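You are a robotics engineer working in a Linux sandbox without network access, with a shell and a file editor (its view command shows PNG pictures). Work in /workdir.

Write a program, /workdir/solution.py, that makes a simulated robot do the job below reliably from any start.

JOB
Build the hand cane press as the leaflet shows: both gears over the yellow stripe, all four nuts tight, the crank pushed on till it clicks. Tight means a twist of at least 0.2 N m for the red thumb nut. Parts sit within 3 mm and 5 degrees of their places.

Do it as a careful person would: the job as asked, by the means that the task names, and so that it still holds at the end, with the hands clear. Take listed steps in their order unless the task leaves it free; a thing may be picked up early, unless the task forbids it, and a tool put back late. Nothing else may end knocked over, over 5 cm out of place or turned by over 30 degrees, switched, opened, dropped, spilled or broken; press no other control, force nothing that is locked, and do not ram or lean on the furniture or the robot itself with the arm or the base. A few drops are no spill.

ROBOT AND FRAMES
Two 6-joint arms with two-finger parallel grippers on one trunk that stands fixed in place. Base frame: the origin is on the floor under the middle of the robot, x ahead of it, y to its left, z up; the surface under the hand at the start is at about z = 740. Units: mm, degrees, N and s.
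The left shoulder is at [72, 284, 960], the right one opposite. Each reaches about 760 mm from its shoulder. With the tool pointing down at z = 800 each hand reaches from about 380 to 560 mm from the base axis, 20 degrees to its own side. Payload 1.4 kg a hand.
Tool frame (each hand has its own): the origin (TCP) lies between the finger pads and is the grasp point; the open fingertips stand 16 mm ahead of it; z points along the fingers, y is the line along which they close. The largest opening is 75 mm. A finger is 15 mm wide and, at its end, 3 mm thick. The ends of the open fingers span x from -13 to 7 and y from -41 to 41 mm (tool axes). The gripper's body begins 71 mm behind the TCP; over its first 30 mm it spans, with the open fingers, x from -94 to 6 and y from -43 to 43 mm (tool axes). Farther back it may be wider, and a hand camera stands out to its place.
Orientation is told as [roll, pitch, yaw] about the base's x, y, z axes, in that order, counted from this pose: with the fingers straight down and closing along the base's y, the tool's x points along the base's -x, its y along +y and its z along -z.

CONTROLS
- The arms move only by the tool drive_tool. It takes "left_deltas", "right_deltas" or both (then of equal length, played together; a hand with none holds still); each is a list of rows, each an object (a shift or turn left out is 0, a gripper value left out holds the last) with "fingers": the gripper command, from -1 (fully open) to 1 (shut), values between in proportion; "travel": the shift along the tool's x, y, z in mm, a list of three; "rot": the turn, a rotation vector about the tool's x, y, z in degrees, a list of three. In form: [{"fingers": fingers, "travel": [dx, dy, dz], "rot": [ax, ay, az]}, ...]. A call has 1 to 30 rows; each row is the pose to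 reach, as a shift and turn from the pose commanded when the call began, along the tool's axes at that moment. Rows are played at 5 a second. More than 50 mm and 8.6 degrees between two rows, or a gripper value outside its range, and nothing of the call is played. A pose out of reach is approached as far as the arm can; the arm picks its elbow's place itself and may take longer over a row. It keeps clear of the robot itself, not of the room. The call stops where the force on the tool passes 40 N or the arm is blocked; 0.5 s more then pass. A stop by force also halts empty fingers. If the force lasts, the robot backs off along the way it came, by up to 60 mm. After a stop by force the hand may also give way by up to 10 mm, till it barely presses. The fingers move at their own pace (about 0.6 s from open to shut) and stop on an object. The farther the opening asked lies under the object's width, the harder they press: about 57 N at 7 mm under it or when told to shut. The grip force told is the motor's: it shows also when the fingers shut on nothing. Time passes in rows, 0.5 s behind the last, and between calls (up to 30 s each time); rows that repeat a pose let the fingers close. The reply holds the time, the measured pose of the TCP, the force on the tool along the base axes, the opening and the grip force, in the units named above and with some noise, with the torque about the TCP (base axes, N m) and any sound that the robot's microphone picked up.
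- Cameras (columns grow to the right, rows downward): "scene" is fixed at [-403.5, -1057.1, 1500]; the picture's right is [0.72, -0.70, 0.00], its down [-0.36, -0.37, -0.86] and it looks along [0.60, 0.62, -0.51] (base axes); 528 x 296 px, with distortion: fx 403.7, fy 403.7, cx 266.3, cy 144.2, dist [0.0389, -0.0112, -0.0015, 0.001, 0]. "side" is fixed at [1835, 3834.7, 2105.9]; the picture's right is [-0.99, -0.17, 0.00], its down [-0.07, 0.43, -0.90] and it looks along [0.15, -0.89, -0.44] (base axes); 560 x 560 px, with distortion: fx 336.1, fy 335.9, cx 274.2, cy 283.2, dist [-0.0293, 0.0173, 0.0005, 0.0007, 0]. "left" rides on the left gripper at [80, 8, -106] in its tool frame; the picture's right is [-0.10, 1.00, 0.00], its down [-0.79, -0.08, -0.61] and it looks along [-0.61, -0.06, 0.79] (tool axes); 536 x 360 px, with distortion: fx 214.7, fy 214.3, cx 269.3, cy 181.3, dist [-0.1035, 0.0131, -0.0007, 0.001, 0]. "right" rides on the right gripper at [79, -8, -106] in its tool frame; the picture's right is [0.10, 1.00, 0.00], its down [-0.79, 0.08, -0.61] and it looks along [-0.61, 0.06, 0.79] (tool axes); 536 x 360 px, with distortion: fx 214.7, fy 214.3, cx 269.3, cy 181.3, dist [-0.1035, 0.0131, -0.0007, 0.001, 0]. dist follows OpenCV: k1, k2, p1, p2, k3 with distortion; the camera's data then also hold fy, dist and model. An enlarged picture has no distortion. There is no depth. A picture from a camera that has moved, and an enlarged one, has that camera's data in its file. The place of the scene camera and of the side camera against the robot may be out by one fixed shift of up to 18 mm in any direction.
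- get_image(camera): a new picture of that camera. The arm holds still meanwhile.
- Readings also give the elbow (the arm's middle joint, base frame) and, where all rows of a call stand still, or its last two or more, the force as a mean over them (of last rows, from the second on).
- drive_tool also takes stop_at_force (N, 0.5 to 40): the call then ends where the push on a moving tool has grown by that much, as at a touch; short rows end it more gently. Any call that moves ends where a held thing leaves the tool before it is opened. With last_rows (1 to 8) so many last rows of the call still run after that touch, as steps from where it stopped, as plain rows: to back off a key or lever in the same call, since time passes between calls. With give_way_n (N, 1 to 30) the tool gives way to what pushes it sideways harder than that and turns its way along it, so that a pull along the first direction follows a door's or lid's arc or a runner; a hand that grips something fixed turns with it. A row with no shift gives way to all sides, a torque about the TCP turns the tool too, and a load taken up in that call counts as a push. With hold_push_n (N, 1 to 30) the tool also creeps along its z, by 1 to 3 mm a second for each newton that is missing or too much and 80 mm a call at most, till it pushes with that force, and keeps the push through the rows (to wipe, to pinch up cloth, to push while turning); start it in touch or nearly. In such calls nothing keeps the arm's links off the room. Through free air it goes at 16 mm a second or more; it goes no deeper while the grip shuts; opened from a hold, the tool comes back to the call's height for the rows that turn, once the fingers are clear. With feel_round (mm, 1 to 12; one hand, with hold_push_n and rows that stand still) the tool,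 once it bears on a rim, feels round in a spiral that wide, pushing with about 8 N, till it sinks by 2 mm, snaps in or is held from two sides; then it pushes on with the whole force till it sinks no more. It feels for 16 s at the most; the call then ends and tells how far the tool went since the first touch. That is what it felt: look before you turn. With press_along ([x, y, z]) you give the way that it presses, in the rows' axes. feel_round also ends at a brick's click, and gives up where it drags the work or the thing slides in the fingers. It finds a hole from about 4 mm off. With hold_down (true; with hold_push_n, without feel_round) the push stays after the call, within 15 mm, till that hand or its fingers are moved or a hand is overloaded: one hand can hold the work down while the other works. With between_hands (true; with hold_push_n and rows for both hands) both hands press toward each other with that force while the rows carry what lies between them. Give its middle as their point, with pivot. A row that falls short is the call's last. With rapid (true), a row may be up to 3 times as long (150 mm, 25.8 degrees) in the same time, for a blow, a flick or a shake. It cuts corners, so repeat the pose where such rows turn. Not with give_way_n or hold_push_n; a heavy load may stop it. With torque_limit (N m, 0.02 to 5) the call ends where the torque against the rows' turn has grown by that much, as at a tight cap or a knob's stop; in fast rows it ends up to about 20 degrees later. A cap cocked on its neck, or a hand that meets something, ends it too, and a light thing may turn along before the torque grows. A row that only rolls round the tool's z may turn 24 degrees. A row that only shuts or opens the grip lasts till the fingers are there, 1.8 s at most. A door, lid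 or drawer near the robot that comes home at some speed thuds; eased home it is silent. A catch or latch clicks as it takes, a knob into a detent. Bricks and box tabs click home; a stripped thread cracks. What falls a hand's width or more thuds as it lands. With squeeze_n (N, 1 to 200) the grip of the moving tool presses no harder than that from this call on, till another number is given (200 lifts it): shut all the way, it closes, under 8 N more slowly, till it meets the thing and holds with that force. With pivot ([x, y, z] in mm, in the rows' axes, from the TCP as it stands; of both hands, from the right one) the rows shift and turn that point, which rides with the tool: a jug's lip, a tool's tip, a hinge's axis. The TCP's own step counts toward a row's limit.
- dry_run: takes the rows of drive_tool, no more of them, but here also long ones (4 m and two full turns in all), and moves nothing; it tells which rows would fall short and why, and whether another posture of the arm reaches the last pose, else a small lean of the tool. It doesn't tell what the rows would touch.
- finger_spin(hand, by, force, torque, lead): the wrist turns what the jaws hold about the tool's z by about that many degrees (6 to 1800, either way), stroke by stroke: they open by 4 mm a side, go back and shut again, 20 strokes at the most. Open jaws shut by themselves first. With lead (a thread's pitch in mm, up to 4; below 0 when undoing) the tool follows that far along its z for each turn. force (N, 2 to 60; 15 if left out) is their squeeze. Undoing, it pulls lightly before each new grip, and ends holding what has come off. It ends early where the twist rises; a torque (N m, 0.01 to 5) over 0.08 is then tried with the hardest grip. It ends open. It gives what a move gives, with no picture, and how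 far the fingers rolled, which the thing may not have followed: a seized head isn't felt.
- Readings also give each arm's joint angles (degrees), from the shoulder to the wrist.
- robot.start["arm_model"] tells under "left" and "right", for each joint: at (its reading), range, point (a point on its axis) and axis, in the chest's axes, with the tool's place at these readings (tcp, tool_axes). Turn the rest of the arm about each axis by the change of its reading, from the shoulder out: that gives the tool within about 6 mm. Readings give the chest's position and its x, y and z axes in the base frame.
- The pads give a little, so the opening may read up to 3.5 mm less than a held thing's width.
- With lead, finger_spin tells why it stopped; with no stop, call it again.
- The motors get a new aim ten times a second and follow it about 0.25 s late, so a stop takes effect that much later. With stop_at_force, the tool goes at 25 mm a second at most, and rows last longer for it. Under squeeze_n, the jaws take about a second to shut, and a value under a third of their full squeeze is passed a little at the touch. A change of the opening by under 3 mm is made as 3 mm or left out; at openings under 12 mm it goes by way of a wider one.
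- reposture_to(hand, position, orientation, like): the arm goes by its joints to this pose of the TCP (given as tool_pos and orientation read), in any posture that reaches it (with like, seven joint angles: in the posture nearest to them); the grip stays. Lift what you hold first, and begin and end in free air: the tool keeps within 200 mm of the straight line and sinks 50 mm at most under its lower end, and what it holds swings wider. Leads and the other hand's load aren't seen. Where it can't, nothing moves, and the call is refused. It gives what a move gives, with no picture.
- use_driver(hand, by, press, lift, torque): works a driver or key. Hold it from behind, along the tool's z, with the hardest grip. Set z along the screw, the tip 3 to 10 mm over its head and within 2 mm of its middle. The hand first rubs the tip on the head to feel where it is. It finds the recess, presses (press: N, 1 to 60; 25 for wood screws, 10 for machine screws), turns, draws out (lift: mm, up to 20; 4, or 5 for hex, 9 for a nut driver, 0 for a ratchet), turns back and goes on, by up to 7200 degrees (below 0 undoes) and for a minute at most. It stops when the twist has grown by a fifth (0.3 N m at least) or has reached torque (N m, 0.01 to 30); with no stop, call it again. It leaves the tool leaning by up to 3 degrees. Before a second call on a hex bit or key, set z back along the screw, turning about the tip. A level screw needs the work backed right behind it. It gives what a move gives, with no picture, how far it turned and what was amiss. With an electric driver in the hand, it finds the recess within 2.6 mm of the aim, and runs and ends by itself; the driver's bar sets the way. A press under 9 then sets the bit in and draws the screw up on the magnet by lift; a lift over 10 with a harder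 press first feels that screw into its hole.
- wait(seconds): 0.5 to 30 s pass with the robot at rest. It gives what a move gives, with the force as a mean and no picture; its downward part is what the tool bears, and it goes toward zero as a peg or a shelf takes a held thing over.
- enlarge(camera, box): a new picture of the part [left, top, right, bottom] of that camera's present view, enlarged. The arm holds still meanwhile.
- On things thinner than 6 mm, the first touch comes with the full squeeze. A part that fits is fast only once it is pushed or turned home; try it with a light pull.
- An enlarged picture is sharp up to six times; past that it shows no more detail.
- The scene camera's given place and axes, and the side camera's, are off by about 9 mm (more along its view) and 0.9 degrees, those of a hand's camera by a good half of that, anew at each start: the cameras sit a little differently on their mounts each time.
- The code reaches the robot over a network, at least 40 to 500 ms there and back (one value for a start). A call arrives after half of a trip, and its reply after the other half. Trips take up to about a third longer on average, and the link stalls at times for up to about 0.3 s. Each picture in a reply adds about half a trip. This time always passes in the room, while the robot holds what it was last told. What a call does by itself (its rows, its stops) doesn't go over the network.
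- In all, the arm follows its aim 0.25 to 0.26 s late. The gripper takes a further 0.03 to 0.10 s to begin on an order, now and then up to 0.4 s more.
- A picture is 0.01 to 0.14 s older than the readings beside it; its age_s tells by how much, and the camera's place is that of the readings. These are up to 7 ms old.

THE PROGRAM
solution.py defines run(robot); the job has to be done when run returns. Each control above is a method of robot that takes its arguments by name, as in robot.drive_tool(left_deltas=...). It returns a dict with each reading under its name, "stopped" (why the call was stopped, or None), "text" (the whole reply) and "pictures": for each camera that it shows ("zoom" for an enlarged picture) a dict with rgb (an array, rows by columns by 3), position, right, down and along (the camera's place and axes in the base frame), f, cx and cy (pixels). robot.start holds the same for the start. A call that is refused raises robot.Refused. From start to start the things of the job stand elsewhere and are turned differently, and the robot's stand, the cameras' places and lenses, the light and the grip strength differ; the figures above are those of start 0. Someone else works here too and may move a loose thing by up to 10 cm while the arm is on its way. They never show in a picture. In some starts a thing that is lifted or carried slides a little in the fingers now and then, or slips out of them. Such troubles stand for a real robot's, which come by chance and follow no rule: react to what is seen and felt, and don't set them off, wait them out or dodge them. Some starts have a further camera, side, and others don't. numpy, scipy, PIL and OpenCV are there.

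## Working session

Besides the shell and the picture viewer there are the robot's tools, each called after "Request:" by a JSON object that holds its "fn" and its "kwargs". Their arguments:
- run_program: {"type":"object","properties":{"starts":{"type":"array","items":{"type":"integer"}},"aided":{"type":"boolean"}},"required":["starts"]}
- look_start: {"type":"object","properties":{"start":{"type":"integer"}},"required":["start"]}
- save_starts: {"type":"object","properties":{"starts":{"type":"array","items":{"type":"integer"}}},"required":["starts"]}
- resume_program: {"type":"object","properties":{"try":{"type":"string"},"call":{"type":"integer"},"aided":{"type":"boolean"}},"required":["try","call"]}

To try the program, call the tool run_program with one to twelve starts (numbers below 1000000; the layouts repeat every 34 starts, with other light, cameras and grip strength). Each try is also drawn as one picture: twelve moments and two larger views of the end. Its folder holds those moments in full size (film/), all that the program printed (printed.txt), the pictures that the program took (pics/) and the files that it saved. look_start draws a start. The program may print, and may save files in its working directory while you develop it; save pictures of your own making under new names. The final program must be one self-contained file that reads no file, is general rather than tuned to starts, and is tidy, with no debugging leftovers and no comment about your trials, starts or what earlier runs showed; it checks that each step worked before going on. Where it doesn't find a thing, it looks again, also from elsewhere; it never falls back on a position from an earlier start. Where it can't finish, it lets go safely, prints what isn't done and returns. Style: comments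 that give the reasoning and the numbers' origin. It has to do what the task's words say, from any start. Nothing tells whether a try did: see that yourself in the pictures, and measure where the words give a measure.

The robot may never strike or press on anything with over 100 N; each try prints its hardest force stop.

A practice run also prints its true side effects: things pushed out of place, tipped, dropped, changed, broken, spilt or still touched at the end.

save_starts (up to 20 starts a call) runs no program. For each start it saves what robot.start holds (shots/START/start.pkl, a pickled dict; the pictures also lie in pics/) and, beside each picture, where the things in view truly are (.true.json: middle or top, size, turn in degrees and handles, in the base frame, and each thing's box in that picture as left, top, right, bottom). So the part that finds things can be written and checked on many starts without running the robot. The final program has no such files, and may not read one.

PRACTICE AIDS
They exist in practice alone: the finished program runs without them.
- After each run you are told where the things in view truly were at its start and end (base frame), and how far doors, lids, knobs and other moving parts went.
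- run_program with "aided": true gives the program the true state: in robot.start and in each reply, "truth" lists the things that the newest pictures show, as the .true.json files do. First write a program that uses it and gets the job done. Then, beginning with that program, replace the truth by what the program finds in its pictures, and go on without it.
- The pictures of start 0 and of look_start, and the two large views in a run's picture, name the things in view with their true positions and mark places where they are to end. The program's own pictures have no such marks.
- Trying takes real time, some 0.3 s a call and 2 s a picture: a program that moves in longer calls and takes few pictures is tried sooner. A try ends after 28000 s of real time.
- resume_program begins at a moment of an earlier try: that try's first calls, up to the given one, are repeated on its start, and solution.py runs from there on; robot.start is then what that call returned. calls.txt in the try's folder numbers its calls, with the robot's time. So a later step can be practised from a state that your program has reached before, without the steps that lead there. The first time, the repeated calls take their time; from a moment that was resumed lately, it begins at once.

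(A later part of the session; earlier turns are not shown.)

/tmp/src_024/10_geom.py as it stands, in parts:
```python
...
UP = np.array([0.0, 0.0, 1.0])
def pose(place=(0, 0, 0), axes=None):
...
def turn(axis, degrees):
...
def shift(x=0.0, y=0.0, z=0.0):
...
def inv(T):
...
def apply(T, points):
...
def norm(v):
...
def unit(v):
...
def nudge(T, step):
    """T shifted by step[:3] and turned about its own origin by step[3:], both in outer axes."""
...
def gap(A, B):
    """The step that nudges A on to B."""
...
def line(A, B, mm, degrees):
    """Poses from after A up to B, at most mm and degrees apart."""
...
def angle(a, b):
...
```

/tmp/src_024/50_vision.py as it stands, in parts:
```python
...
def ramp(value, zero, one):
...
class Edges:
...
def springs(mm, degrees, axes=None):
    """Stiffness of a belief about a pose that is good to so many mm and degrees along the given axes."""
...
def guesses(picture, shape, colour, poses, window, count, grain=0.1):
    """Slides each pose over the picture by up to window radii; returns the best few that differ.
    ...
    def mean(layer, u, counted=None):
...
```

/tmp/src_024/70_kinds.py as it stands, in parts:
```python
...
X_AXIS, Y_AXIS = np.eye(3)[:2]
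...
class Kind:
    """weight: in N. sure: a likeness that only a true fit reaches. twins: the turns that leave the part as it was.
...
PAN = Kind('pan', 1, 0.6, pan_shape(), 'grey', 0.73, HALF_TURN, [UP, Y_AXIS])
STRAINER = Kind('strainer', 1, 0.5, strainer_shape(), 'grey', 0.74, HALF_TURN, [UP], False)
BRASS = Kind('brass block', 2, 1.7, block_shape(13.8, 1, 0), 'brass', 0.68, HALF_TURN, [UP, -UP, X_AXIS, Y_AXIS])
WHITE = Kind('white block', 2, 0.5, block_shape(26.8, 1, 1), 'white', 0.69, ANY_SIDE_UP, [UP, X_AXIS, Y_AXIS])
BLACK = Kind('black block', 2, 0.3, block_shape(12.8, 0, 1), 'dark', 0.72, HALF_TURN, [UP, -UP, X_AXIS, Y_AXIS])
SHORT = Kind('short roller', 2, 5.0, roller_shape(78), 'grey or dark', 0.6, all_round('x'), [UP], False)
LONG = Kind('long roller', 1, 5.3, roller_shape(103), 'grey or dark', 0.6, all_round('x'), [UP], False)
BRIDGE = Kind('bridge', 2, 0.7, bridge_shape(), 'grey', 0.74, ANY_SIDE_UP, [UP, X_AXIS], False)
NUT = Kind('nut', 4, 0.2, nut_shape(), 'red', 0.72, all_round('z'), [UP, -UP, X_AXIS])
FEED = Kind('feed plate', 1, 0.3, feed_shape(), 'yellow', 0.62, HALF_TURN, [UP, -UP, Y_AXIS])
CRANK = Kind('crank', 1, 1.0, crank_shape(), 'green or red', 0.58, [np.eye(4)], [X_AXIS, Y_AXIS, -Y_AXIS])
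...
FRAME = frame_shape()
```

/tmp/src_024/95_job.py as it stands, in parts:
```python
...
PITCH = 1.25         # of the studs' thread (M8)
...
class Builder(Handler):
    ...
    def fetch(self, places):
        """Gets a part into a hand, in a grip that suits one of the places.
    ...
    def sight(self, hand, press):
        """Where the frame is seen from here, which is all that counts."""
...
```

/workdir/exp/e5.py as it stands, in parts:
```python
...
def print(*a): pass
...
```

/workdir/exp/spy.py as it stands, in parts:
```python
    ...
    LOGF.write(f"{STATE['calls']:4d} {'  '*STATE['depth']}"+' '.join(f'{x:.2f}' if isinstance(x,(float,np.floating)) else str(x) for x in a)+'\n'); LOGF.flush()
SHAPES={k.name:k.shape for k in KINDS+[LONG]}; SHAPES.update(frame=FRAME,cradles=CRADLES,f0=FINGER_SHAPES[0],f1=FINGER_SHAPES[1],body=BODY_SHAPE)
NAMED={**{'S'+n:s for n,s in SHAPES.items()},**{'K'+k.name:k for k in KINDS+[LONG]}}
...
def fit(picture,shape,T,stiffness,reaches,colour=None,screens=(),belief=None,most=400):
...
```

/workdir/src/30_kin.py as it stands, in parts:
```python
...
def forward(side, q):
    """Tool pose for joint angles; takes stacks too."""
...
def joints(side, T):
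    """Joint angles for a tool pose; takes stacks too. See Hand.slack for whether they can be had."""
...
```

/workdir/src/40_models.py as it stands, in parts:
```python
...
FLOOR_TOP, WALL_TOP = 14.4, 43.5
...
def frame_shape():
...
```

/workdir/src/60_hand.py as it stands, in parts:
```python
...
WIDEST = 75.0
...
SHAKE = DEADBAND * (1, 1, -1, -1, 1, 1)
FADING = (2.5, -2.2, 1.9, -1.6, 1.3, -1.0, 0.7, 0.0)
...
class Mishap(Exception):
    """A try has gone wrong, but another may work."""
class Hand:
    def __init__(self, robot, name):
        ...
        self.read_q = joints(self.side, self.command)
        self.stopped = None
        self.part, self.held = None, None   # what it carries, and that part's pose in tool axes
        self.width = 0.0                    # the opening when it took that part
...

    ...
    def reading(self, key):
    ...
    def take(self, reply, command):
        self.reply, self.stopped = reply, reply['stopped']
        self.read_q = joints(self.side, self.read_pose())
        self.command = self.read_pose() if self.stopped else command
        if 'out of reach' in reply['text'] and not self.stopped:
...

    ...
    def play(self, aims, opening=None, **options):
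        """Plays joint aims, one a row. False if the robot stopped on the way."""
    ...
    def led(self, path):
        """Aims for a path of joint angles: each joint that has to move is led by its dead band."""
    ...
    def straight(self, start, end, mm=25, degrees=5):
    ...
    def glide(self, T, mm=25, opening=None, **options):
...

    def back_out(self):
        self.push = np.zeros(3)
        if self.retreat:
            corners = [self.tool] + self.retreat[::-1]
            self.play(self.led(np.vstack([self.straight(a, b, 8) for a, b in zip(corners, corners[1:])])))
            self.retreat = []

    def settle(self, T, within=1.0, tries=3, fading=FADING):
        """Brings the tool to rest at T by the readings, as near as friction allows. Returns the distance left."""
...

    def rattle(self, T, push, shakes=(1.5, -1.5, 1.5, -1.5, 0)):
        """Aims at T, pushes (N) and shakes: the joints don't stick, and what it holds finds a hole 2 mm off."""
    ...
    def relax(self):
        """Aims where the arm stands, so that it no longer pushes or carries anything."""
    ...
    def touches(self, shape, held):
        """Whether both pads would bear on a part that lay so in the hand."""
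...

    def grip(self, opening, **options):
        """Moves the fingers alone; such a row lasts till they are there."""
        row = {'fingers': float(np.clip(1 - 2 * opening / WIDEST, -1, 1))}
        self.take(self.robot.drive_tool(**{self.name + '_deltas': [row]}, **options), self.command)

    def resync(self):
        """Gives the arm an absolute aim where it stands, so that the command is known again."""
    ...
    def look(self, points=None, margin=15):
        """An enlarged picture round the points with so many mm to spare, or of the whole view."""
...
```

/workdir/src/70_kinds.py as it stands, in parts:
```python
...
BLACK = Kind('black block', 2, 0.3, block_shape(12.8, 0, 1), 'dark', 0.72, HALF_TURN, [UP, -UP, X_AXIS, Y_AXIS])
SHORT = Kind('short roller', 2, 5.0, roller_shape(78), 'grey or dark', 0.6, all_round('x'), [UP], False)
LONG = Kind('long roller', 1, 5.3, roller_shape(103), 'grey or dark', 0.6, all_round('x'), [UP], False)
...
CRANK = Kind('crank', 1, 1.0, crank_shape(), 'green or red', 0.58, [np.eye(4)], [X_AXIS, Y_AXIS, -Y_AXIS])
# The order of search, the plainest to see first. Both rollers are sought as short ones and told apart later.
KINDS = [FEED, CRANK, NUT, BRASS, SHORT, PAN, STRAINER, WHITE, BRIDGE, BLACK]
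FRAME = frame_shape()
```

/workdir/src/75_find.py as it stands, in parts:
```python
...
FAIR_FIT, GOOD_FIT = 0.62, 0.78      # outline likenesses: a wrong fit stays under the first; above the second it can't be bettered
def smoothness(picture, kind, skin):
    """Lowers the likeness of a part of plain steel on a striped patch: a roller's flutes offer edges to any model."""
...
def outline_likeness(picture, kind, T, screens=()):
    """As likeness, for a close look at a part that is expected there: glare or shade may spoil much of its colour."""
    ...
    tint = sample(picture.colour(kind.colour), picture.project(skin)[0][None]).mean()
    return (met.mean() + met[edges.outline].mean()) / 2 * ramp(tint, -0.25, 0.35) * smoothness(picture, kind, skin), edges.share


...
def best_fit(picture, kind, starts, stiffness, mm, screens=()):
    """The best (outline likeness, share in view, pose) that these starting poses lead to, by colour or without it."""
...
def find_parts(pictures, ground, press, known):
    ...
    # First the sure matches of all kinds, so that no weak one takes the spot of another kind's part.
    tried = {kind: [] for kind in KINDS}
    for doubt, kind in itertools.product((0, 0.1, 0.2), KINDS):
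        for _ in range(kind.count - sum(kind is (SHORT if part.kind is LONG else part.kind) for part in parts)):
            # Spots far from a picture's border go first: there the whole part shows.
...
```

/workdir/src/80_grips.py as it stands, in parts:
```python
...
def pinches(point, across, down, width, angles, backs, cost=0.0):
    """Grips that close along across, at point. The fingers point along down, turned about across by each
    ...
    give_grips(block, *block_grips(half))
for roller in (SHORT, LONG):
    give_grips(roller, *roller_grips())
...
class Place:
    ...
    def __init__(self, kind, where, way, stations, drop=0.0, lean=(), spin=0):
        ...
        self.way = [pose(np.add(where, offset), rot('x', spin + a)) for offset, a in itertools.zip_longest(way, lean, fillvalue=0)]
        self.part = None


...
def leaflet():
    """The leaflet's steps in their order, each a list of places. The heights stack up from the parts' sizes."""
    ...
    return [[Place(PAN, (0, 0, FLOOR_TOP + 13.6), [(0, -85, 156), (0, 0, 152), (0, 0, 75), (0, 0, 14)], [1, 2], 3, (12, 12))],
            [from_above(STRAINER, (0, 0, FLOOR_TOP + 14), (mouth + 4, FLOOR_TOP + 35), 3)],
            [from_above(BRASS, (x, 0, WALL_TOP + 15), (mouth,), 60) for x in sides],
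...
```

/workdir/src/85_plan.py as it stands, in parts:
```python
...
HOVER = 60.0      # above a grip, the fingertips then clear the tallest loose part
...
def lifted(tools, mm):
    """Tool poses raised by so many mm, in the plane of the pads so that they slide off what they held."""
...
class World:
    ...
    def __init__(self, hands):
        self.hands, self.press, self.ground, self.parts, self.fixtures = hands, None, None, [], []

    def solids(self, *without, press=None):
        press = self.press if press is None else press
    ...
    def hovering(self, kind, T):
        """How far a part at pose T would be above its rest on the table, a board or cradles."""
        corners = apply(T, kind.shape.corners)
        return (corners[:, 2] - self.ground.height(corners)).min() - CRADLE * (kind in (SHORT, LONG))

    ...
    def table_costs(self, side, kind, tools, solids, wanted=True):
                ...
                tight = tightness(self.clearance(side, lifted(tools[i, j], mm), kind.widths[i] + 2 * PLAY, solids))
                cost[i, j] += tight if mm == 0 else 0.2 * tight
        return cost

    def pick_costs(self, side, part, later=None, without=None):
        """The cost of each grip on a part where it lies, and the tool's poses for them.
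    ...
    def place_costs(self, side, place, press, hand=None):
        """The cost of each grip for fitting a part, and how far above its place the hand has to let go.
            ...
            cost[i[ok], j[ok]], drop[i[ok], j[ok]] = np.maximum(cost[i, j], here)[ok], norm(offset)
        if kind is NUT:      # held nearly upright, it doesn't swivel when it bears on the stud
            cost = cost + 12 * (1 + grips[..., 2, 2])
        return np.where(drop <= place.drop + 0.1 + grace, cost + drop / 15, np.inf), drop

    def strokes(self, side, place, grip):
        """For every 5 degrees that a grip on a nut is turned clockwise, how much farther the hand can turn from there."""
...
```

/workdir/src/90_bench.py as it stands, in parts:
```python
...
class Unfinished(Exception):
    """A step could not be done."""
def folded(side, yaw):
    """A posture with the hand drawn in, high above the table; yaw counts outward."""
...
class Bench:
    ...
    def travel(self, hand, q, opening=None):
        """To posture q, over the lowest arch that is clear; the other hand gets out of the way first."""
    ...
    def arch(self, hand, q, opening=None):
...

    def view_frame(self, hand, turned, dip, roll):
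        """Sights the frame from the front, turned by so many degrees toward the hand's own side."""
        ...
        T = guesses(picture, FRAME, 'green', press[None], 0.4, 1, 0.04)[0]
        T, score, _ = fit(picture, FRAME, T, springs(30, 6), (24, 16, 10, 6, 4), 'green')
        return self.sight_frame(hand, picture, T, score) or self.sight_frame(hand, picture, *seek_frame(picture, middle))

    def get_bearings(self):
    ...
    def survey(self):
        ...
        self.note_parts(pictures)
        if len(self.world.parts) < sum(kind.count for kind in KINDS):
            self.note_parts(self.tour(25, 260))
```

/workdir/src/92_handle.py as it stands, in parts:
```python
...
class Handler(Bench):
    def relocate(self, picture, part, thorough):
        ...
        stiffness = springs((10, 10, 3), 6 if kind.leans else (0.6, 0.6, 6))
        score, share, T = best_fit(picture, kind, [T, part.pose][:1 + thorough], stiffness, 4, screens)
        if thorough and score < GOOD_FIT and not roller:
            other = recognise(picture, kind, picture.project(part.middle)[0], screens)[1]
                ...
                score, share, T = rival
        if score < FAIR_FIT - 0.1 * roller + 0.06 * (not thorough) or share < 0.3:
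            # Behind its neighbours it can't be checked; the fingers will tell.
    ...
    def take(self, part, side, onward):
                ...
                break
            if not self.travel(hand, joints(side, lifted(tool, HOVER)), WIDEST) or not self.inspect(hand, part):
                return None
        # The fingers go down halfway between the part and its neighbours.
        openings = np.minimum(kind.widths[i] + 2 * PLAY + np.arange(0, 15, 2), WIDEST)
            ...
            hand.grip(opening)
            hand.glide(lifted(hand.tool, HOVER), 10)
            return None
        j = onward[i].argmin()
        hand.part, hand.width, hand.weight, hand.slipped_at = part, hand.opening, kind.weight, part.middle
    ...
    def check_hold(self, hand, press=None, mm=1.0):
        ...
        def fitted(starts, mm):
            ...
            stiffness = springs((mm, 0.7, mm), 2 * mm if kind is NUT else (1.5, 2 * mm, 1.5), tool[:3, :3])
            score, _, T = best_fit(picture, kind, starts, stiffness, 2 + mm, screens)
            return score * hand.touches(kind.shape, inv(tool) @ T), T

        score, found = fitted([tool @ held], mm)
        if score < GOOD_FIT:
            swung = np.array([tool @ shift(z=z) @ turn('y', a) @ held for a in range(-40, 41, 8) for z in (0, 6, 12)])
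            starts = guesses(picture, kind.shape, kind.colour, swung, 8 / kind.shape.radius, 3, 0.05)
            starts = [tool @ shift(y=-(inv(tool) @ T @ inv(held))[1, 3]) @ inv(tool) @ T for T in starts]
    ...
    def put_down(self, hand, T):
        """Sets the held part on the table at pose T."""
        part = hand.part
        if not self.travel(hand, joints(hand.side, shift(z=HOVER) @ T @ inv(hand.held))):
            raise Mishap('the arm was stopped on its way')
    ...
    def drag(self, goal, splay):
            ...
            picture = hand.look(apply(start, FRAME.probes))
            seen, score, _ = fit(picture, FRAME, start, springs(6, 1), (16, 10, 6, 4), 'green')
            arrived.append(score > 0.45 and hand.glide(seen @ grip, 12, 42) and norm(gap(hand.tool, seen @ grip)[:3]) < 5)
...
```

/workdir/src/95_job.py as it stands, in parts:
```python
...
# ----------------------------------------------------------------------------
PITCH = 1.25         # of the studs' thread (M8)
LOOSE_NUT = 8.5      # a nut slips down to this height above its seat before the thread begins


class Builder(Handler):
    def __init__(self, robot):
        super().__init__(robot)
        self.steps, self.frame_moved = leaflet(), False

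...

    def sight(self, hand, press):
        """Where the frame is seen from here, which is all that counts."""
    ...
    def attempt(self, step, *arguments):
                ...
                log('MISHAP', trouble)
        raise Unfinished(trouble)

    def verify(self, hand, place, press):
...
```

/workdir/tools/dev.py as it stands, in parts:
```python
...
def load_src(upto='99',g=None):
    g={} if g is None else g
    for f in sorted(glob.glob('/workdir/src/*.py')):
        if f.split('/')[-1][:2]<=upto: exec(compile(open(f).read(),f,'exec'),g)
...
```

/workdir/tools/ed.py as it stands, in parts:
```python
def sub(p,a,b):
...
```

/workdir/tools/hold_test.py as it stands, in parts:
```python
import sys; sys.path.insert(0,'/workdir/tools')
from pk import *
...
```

```bash
cd /workdir; cat > /tmp/e6.py <<'EOF'
import sys; sys.path.insert(0,'/workdir/tools')
from ed import *
# --- hand
sub('60_hand.py','''    def grip(self, opening, **options):
        """Moves the fingers alone; such a row lasts till they are there."""
        row = {'fingers': float(np.clip(1 - 2 * opening / WIDEST, -1, 1))}
        self.take(self.robot.drive_tool(**{self.name + '_deltas': [row]}, **options), self.command)
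''','''    def grip(self, opening, squeeze=200):
        """Moves the fingers alone; such a row lasts till they are there. A squeeze of 200 N is no limit."""
        row = {'fingers': float(np.clip(1 - 2 * opening / WIDEST, -1, 1))}
        self.take(self.robot.drive_tool(**{self.name + '_deltas': [row]}, squeeze_n=squeeze), self.command)
''')
sub('60_hand.py','''        self.stopped = None
''','''        self.stopped, self.clicked = None, False
''')
sub('60_hand.py','''        self.reply, self.stopped = reply, reply['stopped']
''','''        self.reply, self.stopped = reply, reply['stopped']
        self.clicked |= 'click' in reply['text']
''')
between('60_hand.py','    def back_out(self):','    def settle(','''    def back_out(self):
        """Leaves the press the way it came. False if it is held back."""
        corners, self.retreat, self.push = [self.tool] + self.retreat[::-1], [], np.zeros(3)
        if len(corners) > 1:
            self.play(self.led(np.vstack([self.straight(a, b, 8) for a, b in zip(corners, corners[1:])])))
        return norm(gap(self.tool, corners[-1])[:3]) < 18

''')
# --- find
sub('75_find.py',"""    return (met.mean() + met[edges.outline].mean()) / 2 * ramp(tint, -0.25, 0.35) * smoothness(picture, kind, skin), edges.share
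""","""    score = (met.mean() + met[edges.outline].mean()) / 2 * (1.2 if kind in ROLLERS else 1)      # teeth make a ragged outline
    return score * ramp(tint, -0.25, 0.35) * smoothness(picture, kind, skin), edges.share
""")
sub('70_kinds.py','FRAME = frame_shape()','ROLLERS, BLOCKS = (SHORT, LONG), (BRASS, WHITE, BLACK)\nFRAME = frame_shape()')
import re,glob
for f in glob.glob('/workdir/src/*.py'):
    s=open(f).read(); open(f,'w').write(s.replace('in (SHORT, LONG)','in ROLLERS'))
# --- plan
sub('85_plan.py','''        self.hands, self.press, self.ground, self.parts, self.fixtures = hands, None, None, [], []
''','''        self.hands, self.press, self.ground, self.parts, self.fixtures = hands, None, None, [], []
        self.missed = []      # (side, tool pose) of the grips that came to nothing
''')
sub('85_plan.py','''        corners = apply(T, kind.shape.corners)
        return (corners''','''        if np.all(np.abs(apply(inv(self.press) @ T, kind.shape.middle)[:2]) < FRAME.probes[-1, :2]):
            return 0.0      # it lies in the press, at whatever height it shows
        corners = apply(T, kind.shape.corners)
        return (corners''')
sub('85_plan.py','''                cost[i, j] += tight if mm == 0 else 0.2 * tight
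''','''                cost[i, j] += tight if mm == 0 else 0.2 * tight
        for tool in [T for other, T in self.missed if other == side]:
            cost += 8 * ((norm(tools[..., :3, 3] - tool[:3, 3]) < 30) & ((tools[..., :3, :3] * tool[:3, :3]).sum((-1, -2)) > 2.7))
''')
sub('85_plan.py','''        if kind is NUT:      # held nearly upright, it doesn't swivel when it bears on the stud
            cost = cost + 12 * (1 + grips[..., 2, 2])
''','''        if kind is NUT:      # the camera has to see its top from well above, and held upright it doesn't swivel
            sight_line = unit((grips @ self.hands[side].mount[:, 3])[..., :3])
            cost = cost + 8 * (1 + grips[..., 2, 2]) + (np.maximum(angle(sight_line, UP) - 45, 0) / 12) ** 2
''')
sub('80_grips.py','(mouth + 4, FLOOR_TOP + 35), 3)','(mouth + 4, FLOOR_TOP + 35, FLOOR_TOP + 8), 3)')
sub('80_grips.py','        self.part = None\n','        self.part, self.done = None, False\n')
# --- bench
sub('90_bench.py','''    def view_frame(self''','''    def fit_frame(self, picture, T, mm, reaches):
        """The frame's pose in a picture, expected within so many mm of T, and the share of its edges that were met."""
        screens = [(p.kind.shape, T @ p.pose, 1.0) for p in self.world.parts if p.fitted]
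        return fit(picture, FRAME, T, springs(mm, mm / 5), reaches, 'green', screens, most=700)[:2]

    def view_frame(self''')
sub('90_bench.py',"T, score, _ = fit(picture, FRAME, T, springs(30, 6), (24, 16, 10, 6, 4), 'green')\n","T, score = self.fit_frame(picture, self.fit_frame(picture, T, 30, (24, 16, 10))[0], 30, (6, 4))\n")
sub('92_handle.py',"seen, score, _ = fit(picture, FRAME, start, springs(6, 1), (16, 10, 6, 4), 'green')","seen, score = self.fit_frame(picture, start, 6, (16, 10, 6, 4))")
# --- handle
sub('92_handle.py',"kind, screens, roller = part.kind, self.world.screens(part), part.kind in ROLLERS","kind, screens = part.kind, self.world.screens(part)")
sub('92_handle.py',"""        score, share, T = best_fit(picture, kind, [T, part.pose][:1 + thorough], stiffness, 4, screens)
        if thorough and score < GOOD_FIT and not roller:""","""        starts = [T, part.pose] + [T @ shift(x=x) for x in (-6, 6) if kind in ROLLERS]
        score, share, T = best_fit(picture, kind, starts if thorough else [T], stiffness, 4, screens)
        if thorough and score < GOOD_FIT and kind not in ROLLERS:""")
sub('92_handle.py',"FAIR_FIT - 0.1 * roller + 0.06","FAIR_FIT + 0.06")
sub('92_handle.py','''            score, _, T = best_fit(picture, kind, starts, stiffness, 2 + mm, screens)
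            return score * hand.touches(kind.shape, inv(tool) @ T), T
''','''            score, share, T = best_fit(picture, kind, starts, stiffness, 2 + mm, screens)
            return score * (share > 0.2 and hand.touches(kind.shape, inv(tool) @ T)), T
''')
sub('92_handle.py','''        if score < GOOD_FIT:
            swung = np.array([tool @ shift(z=z) @ turn('y', a) @ held for a in range(-40, 41, 8) for z in (0, 6, 12)])
''','''        if score < GOOD_FIT and outline_likeness(picture, kind, tool @ held, screens)[1] > 0.3:
            swings = np.arange(-5, 6) * (4 if kind.shape.radius > 45 else 8)
            swung = np.array([tool @ shift(z=z) @ turn('y', a) @ held for a in swings for z in (0, 6, 12)])
''')
sub('92_handle.py','''            if not self.travel(hand, joints(side, lifted(tool, HOVER)), WIDEST) or not self.inspect(hand, part):
                return None
''','''            if not self.travel(hand, joints(side, lifted(tool, HOVER)), WIDEST):
                return world.missed.append((side, tool))
            if not self.inspect(hand, part):
                return None
''')
sub('92_handle.py','''            hand.glide(lifted(hand.tool, HOVER), 10)
            return None
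''','''            hand.glide(lifted(hand.tool, HOVER), 10)
            return world.missed.append((side, tool))
''')
sub('92_handle.py','''            part = hand.part
            if part and (self.check''','''            if not hand.back_out() and hand.part:      # the part is stuck in the press
                hand.relax()
                hand.part.pose = hand.tool @ hand.held
                self.let_go(hand, 3)
                hand.glide(hand.tool @ shift(z=-50), 10)
            part = hand.part
            if part and (self.check''')
between('95_job.py','PITCH = 1.25','class Builder','''PITCH = 1.25         # of the studs' thread (M8)
LOOSE_NUT = 8.5      # a nut slips down to this height above its seat before the thread begins
TIGHT = 0.45         # N m: the 0.2 that is asked, up to 0.2 that the wrist's friction adds to the reading, and a margin
# Where to try again after a snag, in mm along the camera's line of sight, which it judges worst, and across it.
PECKS = ((0, 0), (2, 0), (-2, 0), (0, 1.5), (0, -1.5), (4, 0), (-4, 0), (0, 0), (2, 3), (-2, -3), (-2, 3), (2, -3), (6, 0), (-6, 0))


''')
between('95_job.py','    def sight(self',None,'''    def sight(self, hand, press, mm=5):
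        """Where the frame is seen from here, which is all that counts. It is expected within so many mm."""
        picture = hand.look(apply(press, FRAME.corners), 5)
        if hand.part:
            picture.screens.append((hand.part.kind.shape, hand.tool @ hand.held, 1.5))
        T, score = self.fit_frame(picture, press, mm, (14, 9, 6, 4, 3))
        if score < self.FRAME_MET:
            turned = np.array([press @ turn('z', a) for a in range(-24, 25, 4)])
            for start in guesses(picture, FRAME, 'green', turned, 0.5, 3, 0.04):
                other, rival = self.fit_frame(picture, self.fit_frame(picture, start, 20, (24, 16, 10))[0], 5, (9, 6, 4, 3))
                if rival > score + 0.04:
                    T, score = other, rival
        moved = gap(self.world.press, T)
        if score < 0.42 or norm(moved[:2]) > 25 or abs(moved[5]) > 6:
            self.frame_moved = True
            raise Mishap('the frame is not where it was')
        return T

    def line_up(self, hand, T, press):
        """Brings the held part to pose T (press axes) by sight. Returns the frame as seen."""
        for _ in range(4):
            press = self.sight(hand, press, 2.5)
            if not self.check_hold(hand, press) and hand.opening < 4:
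                raise Mishap('the fingers are empty')
            tool = press @ T @ inv(hand.held)
            step = gap(hand.tool, tool)
            near = norm(step[:3]) < 5 and norm(step[3:]) < 2.5
            if not near:
                hand.glide(tool, 10)
            hand.settle(tool, 1.2, 1 + 2 * near)
            if near:
                break
        return press

    def advance(self, hand, start, end):
        """Takes the held part from one pose to another, in stages so short that a snag does no harm."""
        way = unit(end[:3, 3] - start[:3, 3])
        for T in line(start, end, 11, 6):
            hand.glide(T @ inv(hand.held), 4)
            for force in (2, 4, None):
                if gap(hand.tool @ hand.held, T)[:3] @ way < 3.5:
                    break
                if force is None:
                    return False
                hand.rattle(T @ inv(hand.held), force * way)
        return True

    def check_way(self, hand, place):
        """How far above its place the part must be let go, as it lies in the fingers now."""
        cost, drop = self.world.place_costs(hand.side, place, self.world.press, hand)
        if cost == np.inf:
            raise Mishap(f'the {place.kind.name} has slid too far in the fingers')
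        return drop.item()

    def insert(self, hand, place, drop):
        """Brings the held part along its way. Returns the frame as last seen."""
        world, kind = self.world, place.kind
        if not self.travel(hand, joints(hand.side, world.press @ place.way[0] @ inv(hand.held))):
            raise Mishap('the arm was stopped on its way')
        press = self.sight(hand, world.press)
        self.check_hold(hand, press)
        drop = max(drop, self.check_way(hand, place))
        # A nut slips 6 mm on to its stud before the thread begins; the crank's catch is some way down its socket.
        corners = [*place.way, {NUT: shift(z=LOOSE_NUT - 1), CRANK: shift(x=9)}.get(kind, shift(z=drop)) @ place.pose]
        for k, (here, there) in enumerate(zip(corners, corners[1:])):
            hand.retreat.append(press @ here @ inv(hand.held))
            if k < min(place.stations):
                hand.glide(press @ there @ inv(hand.held), 8)
                continue
            way = unit(there[:3, 3] - here[:3, 3])
            across = unit(np.cross(way, (inv(press) @ hand.tool @ hand.mount)[:3, 3] - here[:3, 3]))
            for peck in PECKS:
                aside = pose(np.dot(peck, [np.cross(way, across), across]))
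                press = self.line_up(hand, aside @ here, press)
                if self.advance(hand, press @ aside @ here, press @ aside @ there):
                    break
                hand.glide(press @ here @ inv(hand.held), 8)
                self.check_way(hand, place)
            else:
                raise Mishap(f'the {kind.name} would not go in')
        return press

    def bed(self, hand, place, press):
        """Presses the held part down lightly and rocks it sideways, so that it finds the bottom of its seat."""
        tool, swing = press @ place.pose @ inv(hand.held), 0 if place.kind is STRAINER else 4      # no seat centres the strainer
        hand.weight, hand.push = 0.0, -3 * UP
        rocks = [nudge(tool, np.r_[swing * k * press[:3, 1], 0, 0, 0]) for k in (0, 1, 1, -1, -1, 0.5, -0.5, 0)]
        hand.play([q + k * swing / 4 * SHAKE for q, k in zip(joints(hand.side, np.array(rocks)), FADING)])

    def push_on(self, hand, place, press):
        """Pushes the crank along the shaft, harder each time, till it clicks."""
        for force in range(6, 31, 4):
            if hand.clicked:
                break
            hand.rattle(press @ shift(x=3) @ place.pose @ inv(hand.held), -force * press[:3, 0], (0, 1.5, -1.5, 1.5, -1.5, 0))
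        if not hand.clicked:
            raise Mishap('the crank did not click')

    def put_in(self, places):
        """Fetches a part, puts it in one of the places and leaves it there. Returns the hand and that place."""
        hand, place, drop = self.fetch(places)
        part, kind, hand.clicked = hand.part, place.kind, False
        press = self.insert(hand, place, drop)
        if kind is CRANK:
            self.push_on(hand, place, press)
        elif kind in BLOCKS:      # pushed outward, they leave the rollers 2 mm of room at each end instead of none
            hand.rattle(press @ shift(z=drop and gap(press @ place.pose, hand.tool @ hand.held)[2]) @ place.pose @ inv(hand.held),
                        1.5 * np.sign(place.pose[0, 3]) * press[:3, 0])
        elif kind is not NUT:
            self.bed(hand, place, press)
        self.let_go(hand, 3)
        part.fitted, part.pose, place.part = True, place.pose, part
        if kind is CRANK:
            hand.retreat = [hand.tool @ shift(z=-50)]
        else:
            hand.retreat = [T for T in hand.retreat if T[2, 3] > hand.tool[2, 3] + 20] + [lifted(hand.tool, 20)]
        hand.back_out()
        return hand, place

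    def undo(self, place, T=None):
        """Counts a place as empty again. Its part is loose at T (press axes), or lost."""
        part, place.part = place.part, None
        if T is None:
            self.world.parts.remove(part)
        else:
            part.fitted, part.pose = False, self.world.press @ T
        return part

    def check_place(self, hand, place):
        """Looks whether a part sits in its place, from other sides too if it is hidden or seems not to."""
        world, kind, astray = self.world, place.kind, []
        middle = apply(world.press @ place.pose, kind.shape.middle)
        front = np.degrees(np.arctan2(world.press[1, 1], world.press[0, 1]))
        for view in (None, (45, 45), (0, 35), (75, 50)):
            q = view and self.viewpoint(hand, middle, 230, front - view[0] * hand.side, view[1], 0, 22)
            if view and (q is None or not self.travel(hand, q, WIDEST)):
                continue
            press = self.sight(hand, world.press)
            picture, screens = hand.look(apply(press @ place.pose, kind.shape.probes), 15), world.screens(place.part, press)
            score, share, T = best_fit(picture, kind, [press @ place.pose], springs(2.5, 2.5), 4, screens)
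            if score < FAIR_FIT:      # it may hang higher up
                score, share, T = best_fit(picture, kind, [press @ shift(z=z) @ place.pose for z in (5, 10, 16)], springs(3, 5), 4, screens)
            if score > FAIR_FIT and share > 0.25:
                off = gap(place.pose, inv(press) @ T)
                if norm(off[:3]) < 2.8 and norm(off[3:]) < 4.5:
                    return
                astray.append(inv(press) @ T)
        if len(astray) > 1 and norm(astray[0][:3, 3] - astray[-1][:3, 3]) < 3:
            self.undo(place, astray[-1])
            raise Mishap(f'the {kind.name} sits askew')
        # If it doesn't lie beside the press either, it can only be in there.
        part = self.undo(place)
        if self.search(world.press[:3, 3]):
            raise Mishap(f'the {kind.name} has fallen out')
        world.parts.append(part)
        place.part = part
        self.doubts.append(kind.name)

    # -- nuts --------------------------------------------------------------------
    def nut_height(self, hand, place, press, heights):
        """How far a nut is seen above its seat, near one of these heights; None if it doesn't show on its stud."""
        starts = [press @ shift(z=z) @ place.pose for z in heights]
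        picture = hand.look(np.vstack([apply(T, NUT.shape.probes) for T in starts]), 10)
        score, _, T = best_fit(picture, NUT, starts, springs((0.8, 0.8, 4), 2), 4)
        return gap(place.pose, inv(press) @ T)[2] if score > FAIR_FIT else None

    def tighten(self, hand, path, stud):
        """Turns a seated nut slowly with a hard grip, then by small steps; False if it still turns on."""
        hand.grip(0, 45)
        if hand.play(path, torque_limit=0.3):
            return False
        # The wrist yields about 6 degrees for each N m. Only at rest is the reading sure.
        for lead in np.arange(3, 6, 0.25):
            hand.play([joints(hand.side, stud @ turn('z', -lead) @ inv(stud) @ hand.tool)] * 3)
            if hand.reading('ft_torque')[2] > TIGHT:
                return True
        return False

    def screw_down(self, place):
        """Runs a nut down stroke by stroke, with the hand and tilt that give the longest stroke, and tightens it."""
        world = self.world
        options = [(world.strokes(side, place, grip), side, grip, tilt) for side in self.hands for tilt in range(-40, 41, 5)
                   for grip, _, _ in [next(pinches((0, 0, 3), Y_AXIS, -UP, 26, [tilt], [9]))]]
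        spans, side, grip, _ = max(options, key=lambda option: min(option[0].max(), 200) - abs(option[3]))
        hand, span = self.hands[side], min(spans.max(), 200)
        if span < 30:
            raise Unfinished('neither hand can turn a nut')
        first = 5 * (spans.argmax() + (spans.max() - span) // 10)
        seen = [world.press] * 2      # the frame as it shows from the two ends of the stroke

        def aims(start, end, pace, z):
            """From one share of the stroke to another, at so many degrees a row and z above the seat."""
            shares = np.linspace(start, end, int(abs(end - start) * span / pace) + 2)
            return list(joints(side, np.array([nudge(seen[0], s * gap(*seen)) @ shift(z=max(z, 0)) @ place.pose
                                               @ turn('z', -first - s * span) for s in shares]) @ grip))

        if not self.travel(hand, aims(1, 1, 20, 35)[0], 42):
            raise Mishap('the arm was stopped on its way')
        seen[:] = [self.sight(hand, world.press)] * 2
        hand.play(hand.led(aims(1, 0, 8, 35)))
        seen[0] = self.sight(hand, seen[0])
        height, free = self.nut_height(hand, place, seen[0], (LOOSE_NUT, 4.5, 1)), True
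        if height is None:
            height = LOOSE_NUT
        hand.glide(forward(side, aims(0, 0, 20, height)[0]), 8)
        try:
            for n in range(int(14 * 360 / span)):      # it takes 7 turns
                if n % 4 == 0 or height < 2.5 or not free:
                    seen[0] = self.sight(hand, seen[0], 2.5)
                    height = self.nut_height(hand, place, seen[0], [height]) or height
                    hand.play(aims(0, 0, 20, height))
                seated, near = height < 3 and not free, height < 1.2 + PITCH * span / 360
                # A light grip would slip before it strained the thread.
                hand.grip(0, 18)
                if not 22.5 < hand.opening < 28:
                    hand.grip(42)
                    if self.nut_height(hand, place, seen[0], (LOOSE_NUT, 4.5, 1)) is None:
                        self.undo(place)
                    raise Mishap('the fingers missed the nut on its stud')
                hand.push = -2 * UP * (n < 2)      # till the thread has caught
                path = aims(0, 1, 5 if near else 14, height)
                if seated and self.tighten(hand, aims(0, min(0.5, 50 / span), 1.7, height), seen[0] @ place.pose):
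                    return
                free = seated or hand.play(path, torque_limit=0.15 if near else 0.3, rapid=not near)
                turned = np.argmin(norm(np.array(path) - hand.q)) / (len(path) - 1)
                height, hand.push = height - PITCH * turned * span / 360, np.zeros(3)
                if n < 2 or seated:
                    hand.relax()
                hand.grip(42)
                if n == 0 and free:
                    seen[1] = self.sight(hand, seen[1], 2.5)
                back = aims(turned, 0, 20, height)
                hand.play(back + back[-1:], rapid=True)
            raise Mishap('a nut does not get tight')
        finally:
            hand.relax()
            hand.grip(42)
            hand.glide(shift(z=30) @ hand.tool, 10)

    # -- the whole job -------------------------------------------------------------
    def fit_one(self, places):
        """Fits one more part of a step, or finishes the one that is in its place already."""
        begun = [(self.hands[-1], place) for place in places if place.part and not place.done]
        hand, place = begun[0] if begun else self.put_in([place for place in places if not place.part])
        if place.kind is NUT:
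            self.screw_down(place)
        else:
            self.check_place(hand, place)
        place.done = True

    def attempt(self, step, *arguments):
        """Does a step; after a mishap, gets the hands clear and empty and tries again."""
        for _ in range(7):
            try:
                self.empty_hands()
                if self.frame_moved:
                    self.review_frame()
                    self.frame_moved = False
                    self.draw_near(self.end_costs)
                return step(*arguments)
            except (Mishap, self.robot.Refused) as mishap:
                trouble = str(mishap)
                self.recover(mishap)
        raise Unfinished(trouble)

    def recover(self, mishap):
        if not isinstance(mishap, Mishap):
            for hand in self.hands.values():
                hand.resync()

    def left_to_do(self):
        return [step[0].kind.name for step in self.steps for _ in range(step[0].kind.needed - sum(place.done for place in step))]

    def build(self):
        self.get_bearings()
        self.survey()
        self.attempt(self.draw_near, self.end_costs)
        for step in self.steps:
            for _ in range(step[0].kind.needed):
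                self.attempt(self.fit_one, step)

    def stand_clear(self):
        """Leaves the hands empty and drawn in, high above the table."""
        for _ in range(2):
            with contextlib.suppress(Mishap, Unfinished, self.robot.Refused):
                self.empty_hands()
        for hand in self.hands.values():
            with contextlib.suppress(Mishap, self.robot.Refused):
                self.arch(hand, folded(hand.side, 20))


def run(robot):
    builder = Builder(robot)
    try:
        builder.build()
    except (Unfinished, Mishap, robot.Refused) as trouble:
        print(f'Stopped, as {trouble}. Not done: {", ".join(builder.left_to_do())}.')
    builder.stand_clear()
    if builder.doubts:
        print(f'Put in, but not clearly seen in place: {", ".join(builder.doubts)}.')
''')
sub('95_job.py','self.steps, self.frame_moved = leaflet(), False','self.steps, self.frame_moved, self.doubts = leaflet(), False, []')
sub('95_job.py','''                self.recover(mishap)
        raise Unfinished(trouble)

    def recover(self, mishap):
        if not isinstance(mishap, Mishap):
            for hand in self.hands.values():
                hand.resync()
''','''        raise Unfinished(trouble)
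''')
sub('70_kinds.py',"SHORT = Kind('short roller', 2,","SHORT = Kind('short roller', 1,")
sub('95_job.py','kind.needed','kind.count')
sub('70_kinds.py','''# The order of search, the plainest to see first. Both rollers are sought as short ones and told apart later.
KINDS = [FEED, CRANK, NUT, BRASS, SHORT, PAN, STRAINER, WHITE, BRIDGE, BLACK]
''','''# How many to look for, the plainest to see first. Both rollers are sought as short ones and told apart later.
SOUGHT = {kind: kind.count + (kind is SHORT) for kind in (FEED, CRANK, NUT, BRASS, SHORT, PAN, STRAINER, WHITE, BRIDGE, BLACK)}
''')
sub('75_find.py','{kind: [] for kind in KINDS}','{kind: [] for kind in SOUGHT}')
sub('75_find.py','(0, 0.1, 0.2), KINDS)','(0, 0.1, 0.2), SOUGHT)')
sub('75_find.py','range(kind.count - sum(','range(SOUGHT[kind] - sum(')
sub('90_bench.py','sum(kind.count for kind in KINDS)','sum(SOUGHT.values())')
EOF
python3 /tmp/e6.py; sed -i 's/KINDS+\[LONG\]/[*SOUGHT,LONG]/g; s/for k in KINDS/for k in SOUGHT/g' exp/spy.py tools/*.py; grep -n KINDS src/*.py tools/*.py exp/spy.py
```

```text
(no output)
```

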